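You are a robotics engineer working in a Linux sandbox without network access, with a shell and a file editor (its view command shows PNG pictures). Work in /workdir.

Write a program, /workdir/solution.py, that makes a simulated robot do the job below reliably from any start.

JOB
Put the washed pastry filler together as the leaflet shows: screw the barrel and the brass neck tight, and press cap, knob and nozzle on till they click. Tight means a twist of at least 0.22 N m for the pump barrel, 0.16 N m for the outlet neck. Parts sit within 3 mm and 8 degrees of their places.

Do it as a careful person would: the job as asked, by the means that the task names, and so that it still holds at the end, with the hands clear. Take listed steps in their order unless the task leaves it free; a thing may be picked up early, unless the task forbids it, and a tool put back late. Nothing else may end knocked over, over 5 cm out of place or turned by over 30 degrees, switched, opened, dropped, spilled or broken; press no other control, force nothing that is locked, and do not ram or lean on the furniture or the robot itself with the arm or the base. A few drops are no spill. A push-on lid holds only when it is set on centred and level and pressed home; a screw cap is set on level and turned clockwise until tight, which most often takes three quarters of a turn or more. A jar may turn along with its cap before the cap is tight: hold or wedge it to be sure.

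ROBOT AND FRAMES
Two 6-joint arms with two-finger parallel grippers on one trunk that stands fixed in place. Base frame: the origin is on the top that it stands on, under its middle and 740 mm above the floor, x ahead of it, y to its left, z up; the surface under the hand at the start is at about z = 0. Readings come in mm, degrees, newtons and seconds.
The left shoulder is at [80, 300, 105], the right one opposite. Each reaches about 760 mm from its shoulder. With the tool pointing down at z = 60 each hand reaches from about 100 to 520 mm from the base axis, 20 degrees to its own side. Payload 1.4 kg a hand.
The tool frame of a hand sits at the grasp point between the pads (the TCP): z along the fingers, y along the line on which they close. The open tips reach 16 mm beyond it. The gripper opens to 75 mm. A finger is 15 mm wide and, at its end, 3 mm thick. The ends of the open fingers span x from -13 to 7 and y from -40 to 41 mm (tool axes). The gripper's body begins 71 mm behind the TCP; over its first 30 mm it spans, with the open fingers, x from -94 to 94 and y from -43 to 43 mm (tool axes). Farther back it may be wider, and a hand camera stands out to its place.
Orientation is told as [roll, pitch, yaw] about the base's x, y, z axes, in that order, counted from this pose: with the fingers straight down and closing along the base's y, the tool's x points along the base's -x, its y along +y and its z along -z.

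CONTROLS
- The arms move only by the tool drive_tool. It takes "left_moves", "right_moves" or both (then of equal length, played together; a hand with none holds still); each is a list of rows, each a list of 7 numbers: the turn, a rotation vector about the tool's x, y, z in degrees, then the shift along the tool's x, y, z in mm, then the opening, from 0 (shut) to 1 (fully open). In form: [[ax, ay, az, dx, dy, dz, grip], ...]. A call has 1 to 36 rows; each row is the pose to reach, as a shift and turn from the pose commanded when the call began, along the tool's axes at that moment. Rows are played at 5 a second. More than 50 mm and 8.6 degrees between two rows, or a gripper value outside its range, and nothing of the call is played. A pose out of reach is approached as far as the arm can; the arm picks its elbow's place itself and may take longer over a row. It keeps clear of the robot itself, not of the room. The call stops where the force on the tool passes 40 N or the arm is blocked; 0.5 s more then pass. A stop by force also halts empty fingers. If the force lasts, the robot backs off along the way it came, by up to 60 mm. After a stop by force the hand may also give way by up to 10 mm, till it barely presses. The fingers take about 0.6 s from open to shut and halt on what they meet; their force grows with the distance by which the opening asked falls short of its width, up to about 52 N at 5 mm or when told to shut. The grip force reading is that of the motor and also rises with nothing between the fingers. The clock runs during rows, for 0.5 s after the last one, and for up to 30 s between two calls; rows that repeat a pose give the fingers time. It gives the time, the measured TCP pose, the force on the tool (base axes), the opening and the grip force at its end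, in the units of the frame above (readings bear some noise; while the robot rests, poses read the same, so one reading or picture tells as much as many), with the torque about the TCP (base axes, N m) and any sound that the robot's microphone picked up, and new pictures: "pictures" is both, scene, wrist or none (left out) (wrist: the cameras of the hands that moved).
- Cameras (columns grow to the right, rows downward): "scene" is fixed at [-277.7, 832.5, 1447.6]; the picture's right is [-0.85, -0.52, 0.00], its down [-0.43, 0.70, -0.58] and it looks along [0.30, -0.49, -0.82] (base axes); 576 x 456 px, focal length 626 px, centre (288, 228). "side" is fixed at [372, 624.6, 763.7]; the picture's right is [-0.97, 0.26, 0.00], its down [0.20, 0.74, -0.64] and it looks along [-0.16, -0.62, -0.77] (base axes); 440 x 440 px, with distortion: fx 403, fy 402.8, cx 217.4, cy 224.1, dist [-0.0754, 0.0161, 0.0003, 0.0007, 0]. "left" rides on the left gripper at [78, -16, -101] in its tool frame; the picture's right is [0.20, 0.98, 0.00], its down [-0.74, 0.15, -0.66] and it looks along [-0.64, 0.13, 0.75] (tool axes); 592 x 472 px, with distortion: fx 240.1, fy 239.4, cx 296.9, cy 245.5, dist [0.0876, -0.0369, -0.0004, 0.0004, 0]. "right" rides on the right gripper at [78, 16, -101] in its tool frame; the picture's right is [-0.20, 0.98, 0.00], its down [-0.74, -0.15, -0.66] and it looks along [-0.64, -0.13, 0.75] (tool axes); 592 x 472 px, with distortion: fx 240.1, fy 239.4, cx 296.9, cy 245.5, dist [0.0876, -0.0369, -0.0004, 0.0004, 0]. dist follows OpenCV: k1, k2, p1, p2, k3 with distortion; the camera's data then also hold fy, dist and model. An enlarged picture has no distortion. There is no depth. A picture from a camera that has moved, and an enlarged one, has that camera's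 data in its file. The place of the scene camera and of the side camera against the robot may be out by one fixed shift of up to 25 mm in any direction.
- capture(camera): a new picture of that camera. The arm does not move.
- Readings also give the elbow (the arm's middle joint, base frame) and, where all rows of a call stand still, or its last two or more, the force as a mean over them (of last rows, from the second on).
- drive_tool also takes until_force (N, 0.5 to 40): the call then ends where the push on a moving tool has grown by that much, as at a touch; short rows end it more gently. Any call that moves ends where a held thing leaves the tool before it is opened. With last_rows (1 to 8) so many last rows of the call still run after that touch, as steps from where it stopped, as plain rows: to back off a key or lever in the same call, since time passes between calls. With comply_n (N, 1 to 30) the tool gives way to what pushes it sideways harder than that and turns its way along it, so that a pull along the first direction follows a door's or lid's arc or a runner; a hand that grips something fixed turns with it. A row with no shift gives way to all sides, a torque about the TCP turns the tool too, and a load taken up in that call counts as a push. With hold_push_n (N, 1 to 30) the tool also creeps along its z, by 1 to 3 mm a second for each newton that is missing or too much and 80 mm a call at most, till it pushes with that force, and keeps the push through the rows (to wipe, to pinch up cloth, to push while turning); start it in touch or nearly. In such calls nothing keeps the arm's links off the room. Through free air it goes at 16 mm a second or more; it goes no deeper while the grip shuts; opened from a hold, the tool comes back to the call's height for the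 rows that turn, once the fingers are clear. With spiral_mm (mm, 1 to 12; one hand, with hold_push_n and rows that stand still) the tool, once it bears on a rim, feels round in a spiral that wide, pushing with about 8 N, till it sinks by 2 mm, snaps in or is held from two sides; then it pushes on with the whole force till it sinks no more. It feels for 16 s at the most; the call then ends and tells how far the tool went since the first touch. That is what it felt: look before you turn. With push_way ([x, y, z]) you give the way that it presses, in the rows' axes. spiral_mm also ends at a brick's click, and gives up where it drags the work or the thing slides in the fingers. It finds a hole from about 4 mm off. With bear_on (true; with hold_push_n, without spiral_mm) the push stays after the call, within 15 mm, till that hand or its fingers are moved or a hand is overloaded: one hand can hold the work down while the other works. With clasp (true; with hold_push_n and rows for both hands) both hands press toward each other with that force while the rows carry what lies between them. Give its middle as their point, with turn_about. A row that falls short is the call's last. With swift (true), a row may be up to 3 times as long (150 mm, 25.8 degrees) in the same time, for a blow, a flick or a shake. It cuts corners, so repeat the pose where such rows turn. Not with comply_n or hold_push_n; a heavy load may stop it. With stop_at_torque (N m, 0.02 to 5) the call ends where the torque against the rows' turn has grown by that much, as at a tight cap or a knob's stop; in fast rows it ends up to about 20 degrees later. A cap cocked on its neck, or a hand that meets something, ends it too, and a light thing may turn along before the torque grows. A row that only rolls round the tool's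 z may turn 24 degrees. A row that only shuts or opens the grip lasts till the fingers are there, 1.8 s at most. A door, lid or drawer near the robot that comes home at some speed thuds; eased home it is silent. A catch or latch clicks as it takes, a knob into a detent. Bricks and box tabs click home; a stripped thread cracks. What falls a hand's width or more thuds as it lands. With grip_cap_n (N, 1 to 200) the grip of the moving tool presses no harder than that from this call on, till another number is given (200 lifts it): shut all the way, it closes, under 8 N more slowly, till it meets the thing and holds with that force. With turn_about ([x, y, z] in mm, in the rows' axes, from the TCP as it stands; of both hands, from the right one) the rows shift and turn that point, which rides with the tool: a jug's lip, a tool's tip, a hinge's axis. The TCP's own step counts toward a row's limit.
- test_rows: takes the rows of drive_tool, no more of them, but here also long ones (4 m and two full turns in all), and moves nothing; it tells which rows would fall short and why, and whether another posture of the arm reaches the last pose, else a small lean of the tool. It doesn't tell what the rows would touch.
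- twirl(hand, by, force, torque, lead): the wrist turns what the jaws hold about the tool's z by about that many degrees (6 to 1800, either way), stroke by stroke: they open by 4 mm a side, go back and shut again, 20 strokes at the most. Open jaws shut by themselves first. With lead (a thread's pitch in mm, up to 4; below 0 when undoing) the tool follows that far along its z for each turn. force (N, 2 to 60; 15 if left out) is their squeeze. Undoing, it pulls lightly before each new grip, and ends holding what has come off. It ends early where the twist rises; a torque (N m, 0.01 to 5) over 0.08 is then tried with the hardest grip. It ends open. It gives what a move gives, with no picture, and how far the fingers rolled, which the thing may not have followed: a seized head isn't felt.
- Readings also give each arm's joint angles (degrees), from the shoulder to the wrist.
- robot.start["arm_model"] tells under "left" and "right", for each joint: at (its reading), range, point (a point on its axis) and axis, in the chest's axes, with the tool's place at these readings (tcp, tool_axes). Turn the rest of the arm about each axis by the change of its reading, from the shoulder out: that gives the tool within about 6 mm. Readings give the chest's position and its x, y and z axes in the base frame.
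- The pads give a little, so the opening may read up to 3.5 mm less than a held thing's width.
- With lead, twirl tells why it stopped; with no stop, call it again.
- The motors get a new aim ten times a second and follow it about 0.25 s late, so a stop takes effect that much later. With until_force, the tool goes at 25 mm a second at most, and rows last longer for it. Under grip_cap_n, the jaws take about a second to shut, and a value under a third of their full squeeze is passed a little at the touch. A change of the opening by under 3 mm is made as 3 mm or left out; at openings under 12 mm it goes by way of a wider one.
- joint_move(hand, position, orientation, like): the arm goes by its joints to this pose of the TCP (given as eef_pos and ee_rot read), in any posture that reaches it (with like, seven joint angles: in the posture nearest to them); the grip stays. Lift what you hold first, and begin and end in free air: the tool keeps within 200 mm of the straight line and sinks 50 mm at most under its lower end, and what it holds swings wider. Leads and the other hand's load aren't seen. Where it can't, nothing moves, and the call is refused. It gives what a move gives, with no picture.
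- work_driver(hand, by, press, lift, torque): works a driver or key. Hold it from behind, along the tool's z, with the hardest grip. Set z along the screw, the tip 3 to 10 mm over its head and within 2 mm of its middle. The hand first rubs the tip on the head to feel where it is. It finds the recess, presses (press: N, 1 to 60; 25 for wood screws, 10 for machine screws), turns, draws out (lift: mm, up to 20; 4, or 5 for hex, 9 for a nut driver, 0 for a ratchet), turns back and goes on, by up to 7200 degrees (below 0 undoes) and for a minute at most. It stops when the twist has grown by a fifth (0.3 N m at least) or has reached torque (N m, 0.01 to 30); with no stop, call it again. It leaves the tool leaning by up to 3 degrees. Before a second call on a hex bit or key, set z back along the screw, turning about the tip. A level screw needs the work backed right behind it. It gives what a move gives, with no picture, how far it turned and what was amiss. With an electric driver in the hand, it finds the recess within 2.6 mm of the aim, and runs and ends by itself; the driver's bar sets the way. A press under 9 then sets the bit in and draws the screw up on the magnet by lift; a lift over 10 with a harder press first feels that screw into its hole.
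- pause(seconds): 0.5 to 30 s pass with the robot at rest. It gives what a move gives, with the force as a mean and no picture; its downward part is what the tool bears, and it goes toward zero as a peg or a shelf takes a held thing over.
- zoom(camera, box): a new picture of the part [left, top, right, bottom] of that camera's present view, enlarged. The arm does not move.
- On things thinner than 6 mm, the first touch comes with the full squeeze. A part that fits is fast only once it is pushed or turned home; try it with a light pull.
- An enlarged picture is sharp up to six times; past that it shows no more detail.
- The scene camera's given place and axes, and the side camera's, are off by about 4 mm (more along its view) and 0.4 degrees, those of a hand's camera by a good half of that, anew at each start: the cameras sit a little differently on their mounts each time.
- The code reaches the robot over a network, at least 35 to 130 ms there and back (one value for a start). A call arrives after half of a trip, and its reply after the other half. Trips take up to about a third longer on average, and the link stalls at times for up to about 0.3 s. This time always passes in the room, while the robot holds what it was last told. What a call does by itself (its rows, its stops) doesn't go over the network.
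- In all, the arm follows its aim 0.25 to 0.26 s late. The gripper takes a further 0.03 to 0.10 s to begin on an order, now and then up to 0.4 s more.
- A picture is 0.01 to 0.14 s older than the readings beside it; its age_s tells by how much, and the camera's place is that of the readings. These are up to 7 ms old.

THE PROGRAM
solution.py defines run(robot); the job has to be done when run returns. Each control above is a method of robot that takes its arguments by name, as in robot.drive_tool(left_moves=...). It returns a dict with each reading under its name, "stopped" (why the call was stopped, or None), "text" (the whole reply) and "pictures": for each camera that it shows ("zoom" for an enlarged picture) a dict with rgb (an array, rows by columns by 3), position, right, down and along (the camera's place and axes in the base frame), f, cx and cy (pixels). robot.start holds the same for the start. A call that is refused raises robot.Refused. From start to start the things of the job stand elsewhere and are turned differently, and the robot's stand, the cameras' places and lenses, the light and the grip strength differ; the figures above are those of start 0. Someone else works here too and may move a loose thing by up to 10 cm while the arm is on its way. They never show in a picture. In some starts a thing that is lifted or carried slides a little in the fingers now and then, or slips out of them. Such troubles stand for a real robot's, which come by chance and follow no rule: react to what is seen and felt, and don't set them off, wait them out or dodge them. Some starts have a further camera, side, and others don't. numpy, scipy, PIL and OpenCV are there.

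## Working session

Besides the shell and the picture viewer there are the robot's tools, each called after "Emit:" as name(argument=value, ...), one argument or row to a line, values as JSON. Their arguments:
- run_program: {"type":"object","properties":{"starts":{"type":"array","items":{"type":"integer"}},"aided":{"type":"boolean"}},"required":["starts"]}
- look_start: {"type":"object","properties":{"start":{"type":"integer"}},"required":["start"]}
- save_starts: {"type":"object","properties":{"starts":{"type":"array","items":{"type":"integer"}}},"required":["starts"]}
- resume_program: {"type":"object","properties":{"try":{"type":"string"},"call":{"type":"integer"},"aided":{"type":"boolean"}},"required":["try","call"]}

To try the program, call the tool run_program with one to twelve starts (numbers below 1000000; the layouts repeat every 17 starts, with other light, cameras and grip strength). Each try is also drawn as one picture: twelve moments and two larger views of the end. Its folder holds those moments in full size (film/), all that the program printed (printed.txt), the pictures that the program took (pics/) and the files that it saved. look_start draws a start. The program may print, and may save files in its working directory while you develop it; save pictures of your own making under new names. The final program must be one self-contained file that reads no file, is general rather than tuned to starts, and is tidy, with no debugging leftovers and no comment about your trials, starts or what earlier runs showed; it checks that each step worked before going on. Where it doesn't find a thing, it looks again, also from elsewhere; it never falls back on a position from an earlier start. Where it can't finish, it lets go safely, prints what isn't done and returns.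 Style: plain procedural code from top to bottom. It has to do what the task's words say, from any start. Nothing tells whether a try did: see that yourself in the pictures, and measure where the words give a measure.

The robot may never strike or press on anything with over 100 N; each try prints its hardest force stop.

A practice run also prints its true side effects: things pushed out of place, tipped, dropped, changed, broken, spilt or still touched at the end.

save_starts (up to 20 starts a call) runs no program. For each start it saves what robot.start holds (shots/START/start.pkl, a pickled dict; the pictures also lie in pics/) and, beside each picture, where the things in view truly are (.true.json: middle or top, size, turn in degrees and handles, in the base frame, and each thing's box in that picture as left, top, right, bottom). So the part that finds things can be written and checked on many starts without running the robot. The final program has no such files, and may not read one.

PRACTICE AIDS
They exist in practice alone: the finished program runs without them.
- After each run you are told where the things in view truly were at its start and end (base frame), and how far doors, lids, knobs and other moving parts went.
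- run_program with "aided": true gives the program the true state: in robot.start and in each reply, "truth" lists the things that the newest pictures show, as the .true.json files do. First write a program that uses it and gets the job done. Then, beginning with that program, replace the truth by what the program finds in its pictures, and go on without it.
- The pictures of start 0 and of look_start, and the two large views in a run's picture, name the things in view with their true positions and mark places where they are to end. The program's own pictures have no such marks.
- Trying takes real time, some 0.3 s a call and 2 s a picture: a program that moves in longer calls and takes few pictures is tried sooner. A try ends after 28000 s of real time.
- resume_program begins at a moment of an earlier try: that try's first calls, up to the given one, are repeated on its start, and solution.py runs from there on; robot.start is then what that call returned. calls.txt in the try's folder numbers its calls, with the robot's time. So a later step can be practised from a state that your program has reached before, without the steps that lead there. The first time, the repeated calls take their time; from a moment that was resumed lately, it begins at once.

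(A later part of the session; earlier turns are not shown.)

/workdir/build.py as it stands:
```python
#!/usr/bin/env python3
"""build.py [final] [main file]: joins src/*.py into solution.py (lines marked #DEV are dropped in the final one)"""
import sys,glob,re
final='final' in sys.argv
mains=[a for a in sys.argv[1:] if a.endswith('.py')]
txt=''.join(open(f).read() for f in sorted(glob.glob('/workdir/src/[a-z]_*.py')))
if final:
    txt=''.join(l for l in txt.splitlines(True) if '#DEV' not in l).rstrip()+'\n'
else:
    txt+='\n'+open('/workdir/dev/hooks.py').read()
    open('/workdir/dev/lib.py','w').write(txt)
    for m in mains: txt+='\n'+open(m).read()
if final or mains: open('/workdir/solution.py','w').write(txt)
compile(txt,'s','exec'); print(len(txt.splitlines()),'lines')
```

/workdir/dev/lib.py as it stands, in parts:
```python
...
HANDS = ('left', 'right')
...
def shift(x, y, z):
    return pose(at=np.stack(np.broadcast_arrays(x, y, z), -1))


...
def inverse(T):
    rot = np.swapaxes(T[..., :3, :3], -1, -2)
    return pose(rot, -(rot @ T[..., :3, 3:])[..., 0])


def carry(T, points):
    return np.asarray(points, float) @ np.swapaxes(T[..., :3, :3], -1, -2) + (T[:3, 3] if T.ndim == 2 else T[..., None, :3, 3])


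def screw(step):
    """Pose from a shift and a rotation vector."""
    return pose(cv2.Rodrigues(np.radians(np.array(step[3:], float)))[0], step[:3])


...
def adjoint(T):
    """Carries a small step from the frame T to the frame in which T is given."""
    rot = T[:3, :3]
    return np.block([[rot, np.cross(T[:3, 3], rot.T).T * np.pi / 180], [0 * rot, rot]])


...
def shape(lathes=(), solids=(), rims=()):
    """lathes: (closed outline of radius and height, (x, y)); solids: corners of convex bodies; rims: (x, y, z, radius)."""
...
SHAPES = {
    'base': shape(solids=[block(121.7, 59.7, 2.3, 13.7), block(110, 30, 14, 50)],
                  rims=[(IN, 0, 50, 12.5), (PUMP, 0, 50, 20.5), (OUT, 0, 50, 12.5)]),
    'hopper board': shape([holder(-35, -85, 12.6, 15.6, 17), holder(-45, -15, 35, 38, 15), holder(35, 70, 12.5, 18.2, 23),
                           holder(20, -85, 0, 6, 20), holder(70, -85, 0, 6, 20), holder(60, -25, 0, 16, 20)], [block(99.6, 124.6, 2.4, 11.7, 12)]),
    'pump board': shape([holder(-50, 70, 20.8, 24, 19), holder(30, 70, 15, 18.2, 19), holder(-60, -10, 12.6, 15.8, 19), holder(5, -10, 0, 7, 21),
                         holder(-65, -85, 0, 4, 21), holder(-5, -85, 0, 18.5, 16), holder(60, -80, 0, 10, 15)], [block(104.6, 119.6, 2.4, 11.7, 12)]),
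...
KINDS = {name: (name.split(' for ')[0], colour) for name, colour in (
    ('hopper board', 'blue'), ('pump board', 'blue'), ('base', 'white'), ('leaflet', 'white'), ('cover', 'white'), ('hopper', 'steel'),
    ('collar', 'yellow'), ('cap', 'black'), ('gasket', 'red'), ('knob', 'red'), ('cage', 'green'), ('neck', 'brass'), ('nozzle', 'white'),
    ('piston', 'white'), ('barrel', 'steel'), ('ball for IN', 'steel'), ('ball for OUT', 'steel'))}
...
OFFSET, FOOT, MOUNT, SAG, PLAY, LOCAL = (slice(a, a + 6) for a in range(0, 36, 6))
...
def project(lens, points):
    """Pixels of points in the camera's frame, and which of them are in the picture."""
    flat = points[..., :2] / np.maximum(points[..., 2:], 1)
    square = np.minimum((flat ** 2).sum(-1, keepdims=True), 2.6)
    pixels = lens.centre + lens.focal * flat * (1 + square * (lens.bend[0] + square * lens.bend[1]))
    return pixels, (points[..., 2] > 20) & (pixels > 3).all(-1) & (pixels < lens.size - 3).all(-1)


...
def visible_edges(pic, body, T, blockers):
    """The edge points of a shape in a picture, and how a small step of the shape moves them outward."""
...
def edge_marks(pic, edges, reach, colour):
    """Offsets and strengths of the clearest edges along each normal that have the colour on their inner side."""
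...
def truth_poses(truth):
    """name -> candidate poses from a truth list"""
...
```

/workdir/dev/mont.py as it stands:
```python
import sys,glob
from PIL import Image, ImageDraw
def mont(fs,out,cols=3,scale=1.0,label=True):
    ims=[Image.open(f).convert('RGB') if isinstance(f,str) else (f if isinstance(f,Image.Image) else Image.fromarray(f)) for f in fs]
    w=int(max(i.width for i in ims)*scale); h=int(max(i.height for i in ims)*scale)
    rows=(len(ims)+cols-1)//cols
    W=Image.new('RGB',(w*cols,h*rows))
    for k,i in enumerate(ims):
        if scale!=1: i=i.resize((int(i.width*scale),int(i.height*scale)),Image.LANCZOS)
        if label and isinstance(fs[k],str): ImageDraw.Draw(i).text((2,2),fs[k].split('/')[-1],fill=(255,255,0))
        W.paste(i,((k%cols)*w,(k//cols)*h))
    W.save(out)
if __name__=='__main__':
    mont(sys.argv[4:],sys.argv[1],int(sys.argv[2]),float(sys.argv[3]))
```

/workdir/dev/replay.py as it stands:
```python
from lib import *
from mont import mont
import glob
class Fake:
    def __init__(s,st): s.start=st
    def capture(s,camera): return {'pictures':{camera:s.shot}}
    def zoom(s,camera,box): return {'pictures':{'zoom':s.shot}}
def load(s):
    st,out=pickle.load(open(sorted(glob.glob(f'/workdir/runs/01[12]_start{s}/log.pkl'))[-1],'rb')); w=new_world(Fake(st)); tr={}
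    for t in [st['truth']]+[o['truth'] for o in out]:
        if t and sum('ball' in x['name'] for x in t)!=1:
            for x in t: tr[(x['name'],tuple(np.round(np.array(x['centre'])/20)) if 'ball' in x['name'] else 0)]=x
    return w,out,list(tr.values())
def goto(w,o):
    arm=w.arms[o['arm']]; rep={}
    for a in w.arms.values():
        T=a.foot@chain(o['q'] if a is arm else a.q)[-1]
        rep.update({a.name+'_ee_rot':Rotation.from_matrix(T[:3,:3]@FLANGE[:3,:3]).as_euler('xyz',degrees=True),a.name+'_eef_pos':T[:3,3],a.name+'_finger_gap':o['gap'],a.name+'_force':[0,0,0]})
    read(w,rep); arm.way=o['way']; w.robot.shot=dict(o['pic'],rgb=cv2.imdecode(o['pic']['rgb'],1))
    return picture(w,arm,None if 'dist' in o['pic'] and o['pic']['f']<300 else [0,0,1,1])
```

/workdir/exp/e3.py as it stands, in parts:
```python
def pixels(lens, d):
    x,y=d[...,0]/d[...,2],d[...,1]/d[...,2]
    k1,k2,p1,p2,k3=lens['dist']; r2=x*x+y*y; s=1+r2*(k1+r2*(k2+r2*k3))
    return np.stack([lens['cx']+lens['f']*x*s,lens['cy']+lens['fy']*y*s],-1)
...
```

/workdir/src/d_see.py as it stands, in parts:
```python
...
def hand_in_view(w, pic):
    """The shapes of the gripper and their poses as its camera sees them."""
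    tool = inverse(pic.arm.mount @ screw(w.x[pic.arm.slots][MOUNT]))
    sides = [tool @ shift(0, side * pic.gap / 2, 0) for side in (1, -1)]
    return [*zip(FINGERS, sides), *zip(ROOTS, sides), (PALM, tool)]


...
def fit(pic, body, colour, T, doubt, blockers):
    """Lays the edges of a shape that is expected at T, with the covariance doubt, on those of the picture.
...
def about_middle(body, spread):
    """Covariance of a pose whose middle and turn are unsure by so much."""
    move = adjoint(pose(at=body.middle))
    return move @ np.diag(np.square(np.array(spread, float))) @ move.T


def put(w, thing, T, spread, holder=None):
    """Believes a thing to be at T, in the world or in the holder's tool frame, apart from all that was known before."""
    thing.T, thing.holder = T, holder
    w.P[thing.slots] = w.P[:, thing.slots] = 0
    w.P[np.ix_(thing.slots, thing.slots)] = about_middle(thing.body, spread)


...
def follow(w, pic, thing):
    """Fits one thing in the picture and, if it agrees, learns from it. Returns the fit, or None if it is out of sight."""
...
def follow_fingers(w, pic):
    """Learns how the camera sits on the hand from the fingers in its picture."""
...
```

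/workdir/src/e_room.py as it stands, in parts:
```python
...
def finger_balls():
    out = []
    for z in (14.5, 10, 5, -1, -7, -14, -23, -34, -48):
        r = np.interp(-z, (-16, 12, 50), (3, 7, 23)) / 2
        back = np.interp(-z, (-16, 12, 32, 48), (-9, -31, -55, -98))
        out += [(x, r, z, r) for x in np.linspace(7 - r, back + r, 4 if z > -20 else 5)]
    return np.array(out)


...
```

View /tmp/a.png

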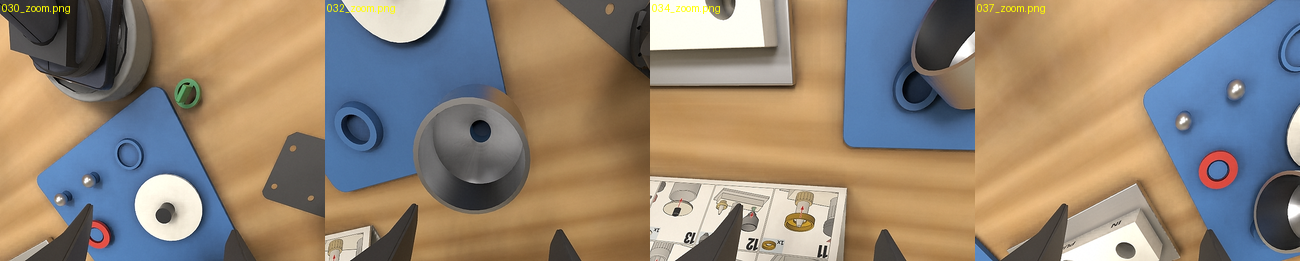

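```bash
cd /workdir
cat > dev/geofit.py <<'E'
from replay import *
from scipy.spatial import cKDTree
def geofit(make,g0,sig,groups,colour,iters=6,reach=(8,6,4,3,3,3)):
    """groups: list of dict(T=pose of the group (step applied on the right), prior=6 sigmas, obs=[(pic, pre, post, index, blockers)]); thing pose in camera = pre@T@post"""
    g=np.array(g0,float); sig=np.array(sig,float)
    for gr in groups: gr.setdefault('x',np.zeros(6))
    for it in range(iters):
        m=make(g); mg=[make(g+.02*e) for e in np.eye(len(g))]; H=np.diag(20/sig**2); b=-20*(g-g0)/sig**2; keep=[]; res=[]
        for gr in groups:
            Js=[];Rs=[];Ws=[]
            for pic,pre,post,k,bl in gr['obs']:
                T=pre@screw(gr['x'])@post; e=visible_edges(pic,m[k],T,bl)
                if len(e.pixels)<10: continue
                s=max(.7,reach[it]/4); pl,stg=edge_marks(pic,e,int(reach[it]*2),colour); lk=stg*np.exp(-.5*(pl/(1.5*s))**2); j=lk.argmax(1); i=np.arange(len(j))
                cols=[]
                for mm in mg:
                    e2=visible_edges(pic,mm[k],T,[]); d,n=cKDTree(e2.pixels).query(e.pixels)
                    cols.append(np.where(d<.06*e.scale*3,((e2.pixels[n]-e.pixels)*e.normals).sum(1)/.02,0))
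                Js.append(np.c_[np.array(cols).T,e.slope@adjoint(inverse(post))]); Rs.append(pl[i,j]); Ws.append(lk[i,j]*e.weight/s**2); res.append(np.median(np.abs(pl[i,j]))/e.scale)
            if not Js: continue
            J,R,W=map(np.concatenate,(Js,Rs,Ws)); A=J.T@(W[:,None]*J); c=J.T@(W*R); n=len(g); pr=20/np.array(gr['prior'])**2
            A[n:,n:]+=np.diag(pr); c[n:]-=pr*gr['x']; K=np.linalg.inv(A[n:,n:])
            H+=A[:n,:n]-A[:n,n:]@K@A[n:,:n]; b+=c[:n]-A[:n,n:]@K@c[n:]; keep.append((gr,K,A[n:,:n],c[n:]))
        d=np.linalg.solve(H,b); g+=d
        for gr,K,B,c in keep: gr['x']=gr['x']+K@(c-B@d)
    print(g,'sd',np.sqrt(20*np.diag(np.linalg.inv(H))),'res mm %.2f'%np.median(res)); return g
def show(pic,body,T,bl,half=45,size=300):
    e=visible_edges(pic,body,T,bl); c=project(pic.lens,carry(T,body.middle))[0]; k=size/(2*half*e.scale)
    im=cv2.warpAffine((255*pic.rgb**.7).astype(np.uint8),np.array([[k,0,size/2-k*(c[0]-.5)-.5],[0,k,size/2-k*(c[1]-.5)-.5]]),(size,size),flags=cv2.INTER_CUBIC)
    for (u,v),ct in zip((e.pixels-c)*k+size/2,e.contour):
        if 0<=u<size and 0<=v<size: im[int(v):int(v)+1,int(u):int(u)+2]=(0,255,0) if ct else (255,0,255)
    return im
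E
cat > /tmp/t4.py <<'E'
import sys; sys.path.insert(0,'/workdir/dev')
from geofit import *
groups=[]
def make(g):
    zt,xf0,xb0,y0,t0,zk,xf1,xb1,y1,t1,xs,zs=g
    F=[(x,y,zt) for x in (xf0,xb0) for y in (y0,t0)]+[(xf1,y,zk) for y in (y1,t1)]+[(xs,y,zs) for y in (y1,t1-1)]+[(xb1,y,zk) for y in (y1,t1)]
    return [shape(solids=[np.multiply(F,(1,s,1))]) for s in (1,-1)]
def make(g):
    zt,xf0,xb0,y0,t0,zk,xf1,xb1,y1,t1=g
    F=[(x,y,zt) for x in (xf0,xb0) for y in (y0,t0)]+[(x,y,zk) for x in (xf1,xb1) for y in (y1,t1)]
    return [shape(solids=[np.multiply(F,(1,s,1))]) for s in (1,-1)]
for s in (0,1,2,3,13,5,6,7,8,9,10,11,12):
    w,out,tr=load(s)
    for h in HANDS:
        obs=[]
        for o in out:
            if o['tag']=='finger' and o['arm']==h:
                pic=goto(w,o); tool=inverse(pic.arm.mount)
                for k,side in enumerate((1,-1)):
                    post=shift(0,side*pic.gap/2,0); obs.append((pic,tool,post,k,[(shape(solids=[[(x,y*side,z) for x in (-90,20) for y in (-3,20) for z in (-60,-9)]]),tool@post)]))
        if obs: groups.append(dict(prior=[2.3]*3+[.25]*3,obs=obs))
print([ob[0].gap for ob in groups[0]['obs']], pic.arm.mount)
g=geofit(make,[16,7,-6,0,3,-12,7,-31,0,7],[.3,.3,4,.5,1,.01,1,4,1,2],groups,'black',9,(20,16,12,8,6,4,3,3,3))
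X=np.array([gr['x'] for gr in groups]); print(X.mean(0),X.std(0))
m=make(g); mont([show(p,m[k],pre@screw(gr['x'])@post,bl,25) for gr in groups[:3] for p,pre,post,k,bl in gr['obs']],'/tmp/a.png',4)
E
export OMP_NUM_THREADS=1; time python3 /tmp/t4.py
```

```text
[75.0, 75.0, 23.5, 23.5] [[  -0.2    -0.74   -0.64   78.17]
 [   0.98   -0.16   -0.13   16.81]
 [  -0.     -0.66    0.76 -100.07]
 [   0.      0.      0.      1.  ]]
[ 16.04   6.6   -4.75  -0.02   2.79 -12.     6.96 -29.3    0.14   7.5 ] sd [0.26 0.25 0.31 0.05 0.08 0.01 0.44 0.78 0.15 0.44] res mm 0.04
[-0.95  0.03  0.07 -0.02 -0.    0.02] [1.8  1.04 2.15 0.04 0.01 0.05]
real	0m7.486s
user	0m7.210s
sys	0m0.239s
```

View /tmp/a.png

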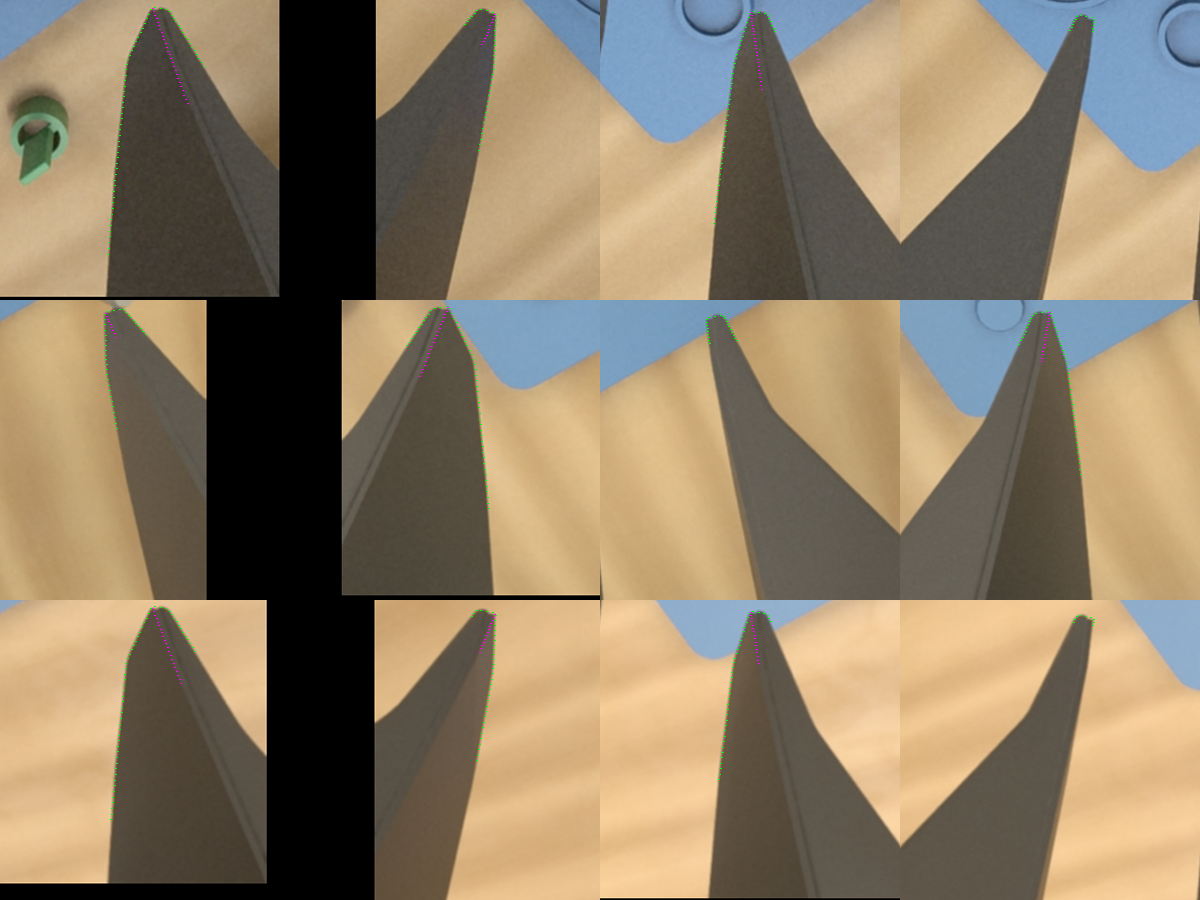

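```bash
cd /workdir; sed -i 's/^FINGER = .*/FINGER = [(x, y, z) for z, back, thick in ((16, -4.4, 2.8), (-12, -29, 7.4)) for x in (back, 7) for y in (0, thick)]/; s/^ROOT = .*/ROOT = [(x, y, z) for z, back, thick in ((-12, -29, 7.4), (-50, -73, 24), (-60, -98, 24)) for x in (back, 7) for y in (0, thick)]/' src/d_see.py; sed -i 's/(-9, -31, -55, -98)/(-5, -30, -55, -98)/' src/e_room.py; python3 build.py; cat > /tmp/t5.py <<'E'
import sys; sys.path.insert(0,'/workdir/dev')
from geofit import *
R={}
for s in (0,1,2,3,13,5,6,7,8,9,10,11,12):
    w,out,tr=load(s); tp=truth_poses(tr); pics=[]
    for n in ('base','hopper board','pump board'): put(w,w.things[n],tp[n][0],[.4,.4,.1,.05,.05,.4])
    for o in out:
        if o['tag']=='first': continue
        pic=goto(w,o); pic.tag=o['tag']
        if o['tag']=='finger': follow_fingers(w,pic)
        pic.ok=sum(bool((f:=follow(w,pic,w.things[n])) and f.good) for n in ('base','hopper board','pump board')); pic.hand=hand_in_view(w,pic); pics.append(pic)
    P={}
    for n,Ts in tp.items():
        if n in ('base','hopper board','pump board','leaflet'): P[n]=Ts[0]; continue
        b=w.things[n].body; sc=np.zeros(len(Ts)); good=[p for p in pics if p.ok and p.tag[0] in('zoom','close') and project(p.lens,carry(inverse(p.pose)@Ts[0],b.middle))[1]]
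        for p in good[-3:]:
            for i,T in enumerate(Ts):
                f=fit(p,b,'',inverse(p.pose)@T,about_middle(b,[1,1,1,5,5,15]),p.hand) if len(Ts)>1 else None
                if f: sc[i]+=f.match
        T=Ts[sc.argmax()]
        for sp in (6,2,1):
          for p in good:
            f=fit(p,b,'',inverse(p.pose)@T,about_middle(b,[.5,.5,.5]+[sp if len(Ts)>1 else .1]*2+[sp*3]),p.hand)
            if f and f.match>.4 and len(Ts)>1:
                c=carry(T,b.middle); T=T@screw(f.step*.6); T[:3,3]+=c-carry(T,b.middle)
        P[n]=T
    for p in pics: p.rgb=(255*p.rgb).astype(np.uint8); del p.lab
    pickle.dump((P,[p for p in pics if p.tag[0] in('zoom','close')]),open(f'/tmp/fit{s}.pkl','wb')); print(s,[p.ok for p in pics],w.x[MOUNT][:3],w.x[36:][MOUNT][:3])
E
time python3 /tmp/t5.py; cat >> dev/geofit.py <<'E'
def loadfit(s):
    P,pics=pickle.load(open(f'/tmp/fit{s}.pkl','rb'))
    for p in pics: p.rgb=p.rgb.astype(np.float32)/255; p.lab=cv2.cvtColor(p.rgb,cv2.COLOR_RGB2Lab); p.tints={}
    return P,pics
def others(P,p,n): return p.hand+[(SHAPES[KINDS[k][0]],inverse(p.pose)@T) for k,T in P.items() if k!=n]
E
cat > /tmp/t6.py <<'E'
import sys; sys.path.insert(0,'/workdir/dev')
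from geofit import *
ims={}
for s in (5,6,7,8,9,11):
    P,pics=loadfit(s)
    for p in pics:
        if p.tag[0]=='close' and p.tag[1] in ('nozzle','neck','knob','barrel','cage'):
            n=p.tag[1]; b=SHAPES[n]; T=inverse(p.pose)@P[n]; bl=others(P,p,n); f=fit(p,b,'',T,about_middle(b,[1.5,1.5,1.5,5,5,10]),bl)
            if f: ims.setdefault(n,[]).append(show(p,b,T@screw(f.step),bl,b.size*1.15,270))
mont([im for n in ims for im in (ims[n]*2)[:6]],'/tmp/a.png',6)
E
python3 /tmp/t6.py
```

```text
752 lines
0 [1, 1, 1, 1, 1, 1, 2, 2, 2, 1, 2, 2, 1, 1, 1, 0, 1, 1, 2, 2, 2, 2, 2, 1, 2, 2] [ 0.85  0.85 -2.67] [-0.08  1.85  4.25]
1 [2, 1, 1, 1, 1, 1, 2, 0, 2, 2, 2, 2, 2, 2, 1, 1, 1, 1, 1, 1, 1, 1, 2, 2, 2, 2] [ 0.78 -1.33 -0.67] [-1.08 -1.61 -1.78]
2 [1, 1, 1, 1, 1, 1, 2, 2, 2, 2, 2, 1, 1, 0, 0, 0, 0, 0, 0, 0, 2, 0, 1, 1] [0.57 0.18 0.22] [-2.6  -2.38 -0.4 ]
3 [1, 1, 1, 1, 1, 1, 2, 2, 2, 1, 2, 2, 1, 1, 1, 1, 1, 1, 2, 2, 2, 2, 2, 1, 2, 2] [-0.91 -0.64  1.03] [-1.92 -2.76 -0.06]
13 [3, 2, 3, 3, 2, 2, 3, 2, 3, 2, 2, 1, 1, 0, 1, 1, 2, 2, 1, 1, 3, 2, 2, 2] [ 1.02 -0.76 -1.27] [ 0.23  0.89 -3.83]
5 [1, 1, 0, 1, 1, 1, 2, 2, 1, 2, 0, 0, 0, 1, 1, 1, 1, 1, 1, 2, 2, 2, 1, 2, 1, 0, 0, 1] [-0.58 -0.76  2.17] [-2.3  1.5 -4.3]
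6 [1, 1, 0, 0, 1, 0, 2, 2, 2, 1, 2, 1, 1, 1, 1, 1, 1, 0, 1, 2, 2, 1, 1, 1, 1, 1, 0] [ 0.24 -4.41 -5.46] [ 0.26 -1.73  1.48]
7 [0, 1, 1, 2, 2, 1, 2, 1, 1, 1, 1, 1, 1, 1, 1, 2, 2, 2, 1, 2, 1, 1, 1, 1] [ 1.38 -1.36 -1.63] [-0.25 -0.91 -2.71]
8 [1, 1, 1, 1, 0, 2, 2, 2, 1, 2, 1, 1, 1, 1, 1, 1, 1, 1, 1, 2, 2, 1, 2, 0, 1, 2, 0] [ 1.4  -3.54  2.16] [ 0.03  0.08 -0.18]
9 [0, 0, 0, 0, 1, 2, 2, 1, 2, 1, 1, 1, 1, 1, 1, 2, 1, 2, 1, 1, 0, 1, 1, 0] [-0.27  0.64  0.49] [-1.44  0.05  1.41]
10 [1, 1, 1, 0, 1, 2, 2, 2, 1, 2, 0, 1, 1, 2, 2, 2, 1, 1, 1, 1, 2] [ 1.64 -1.51  2.52] [-1.39 -3.28 -2.74]
11 [1, 0, 1, 1, 1, 1, 2, 2, 1, 2, 0, 1, 1, 1, 1, 1, 1, 2, 2, 2, 1, 1, 1, 1, 1, 1] [ 1.36 -3.5   2.16] [ 1.3  -1.19 -1.35]
12 [1, 0, 0, 1, 1, 2, 2, 2, 2, 1, 1, 1, 1, 1, 1, 1, 1, 2, 2, 2, 1, 2, 1, 1, 0, 1] [1.27 0.29 0.78] [-0.6  -2.18 -0.87]
real	0m39.764s
user	0m39.441s
sys	0m0.520s
```

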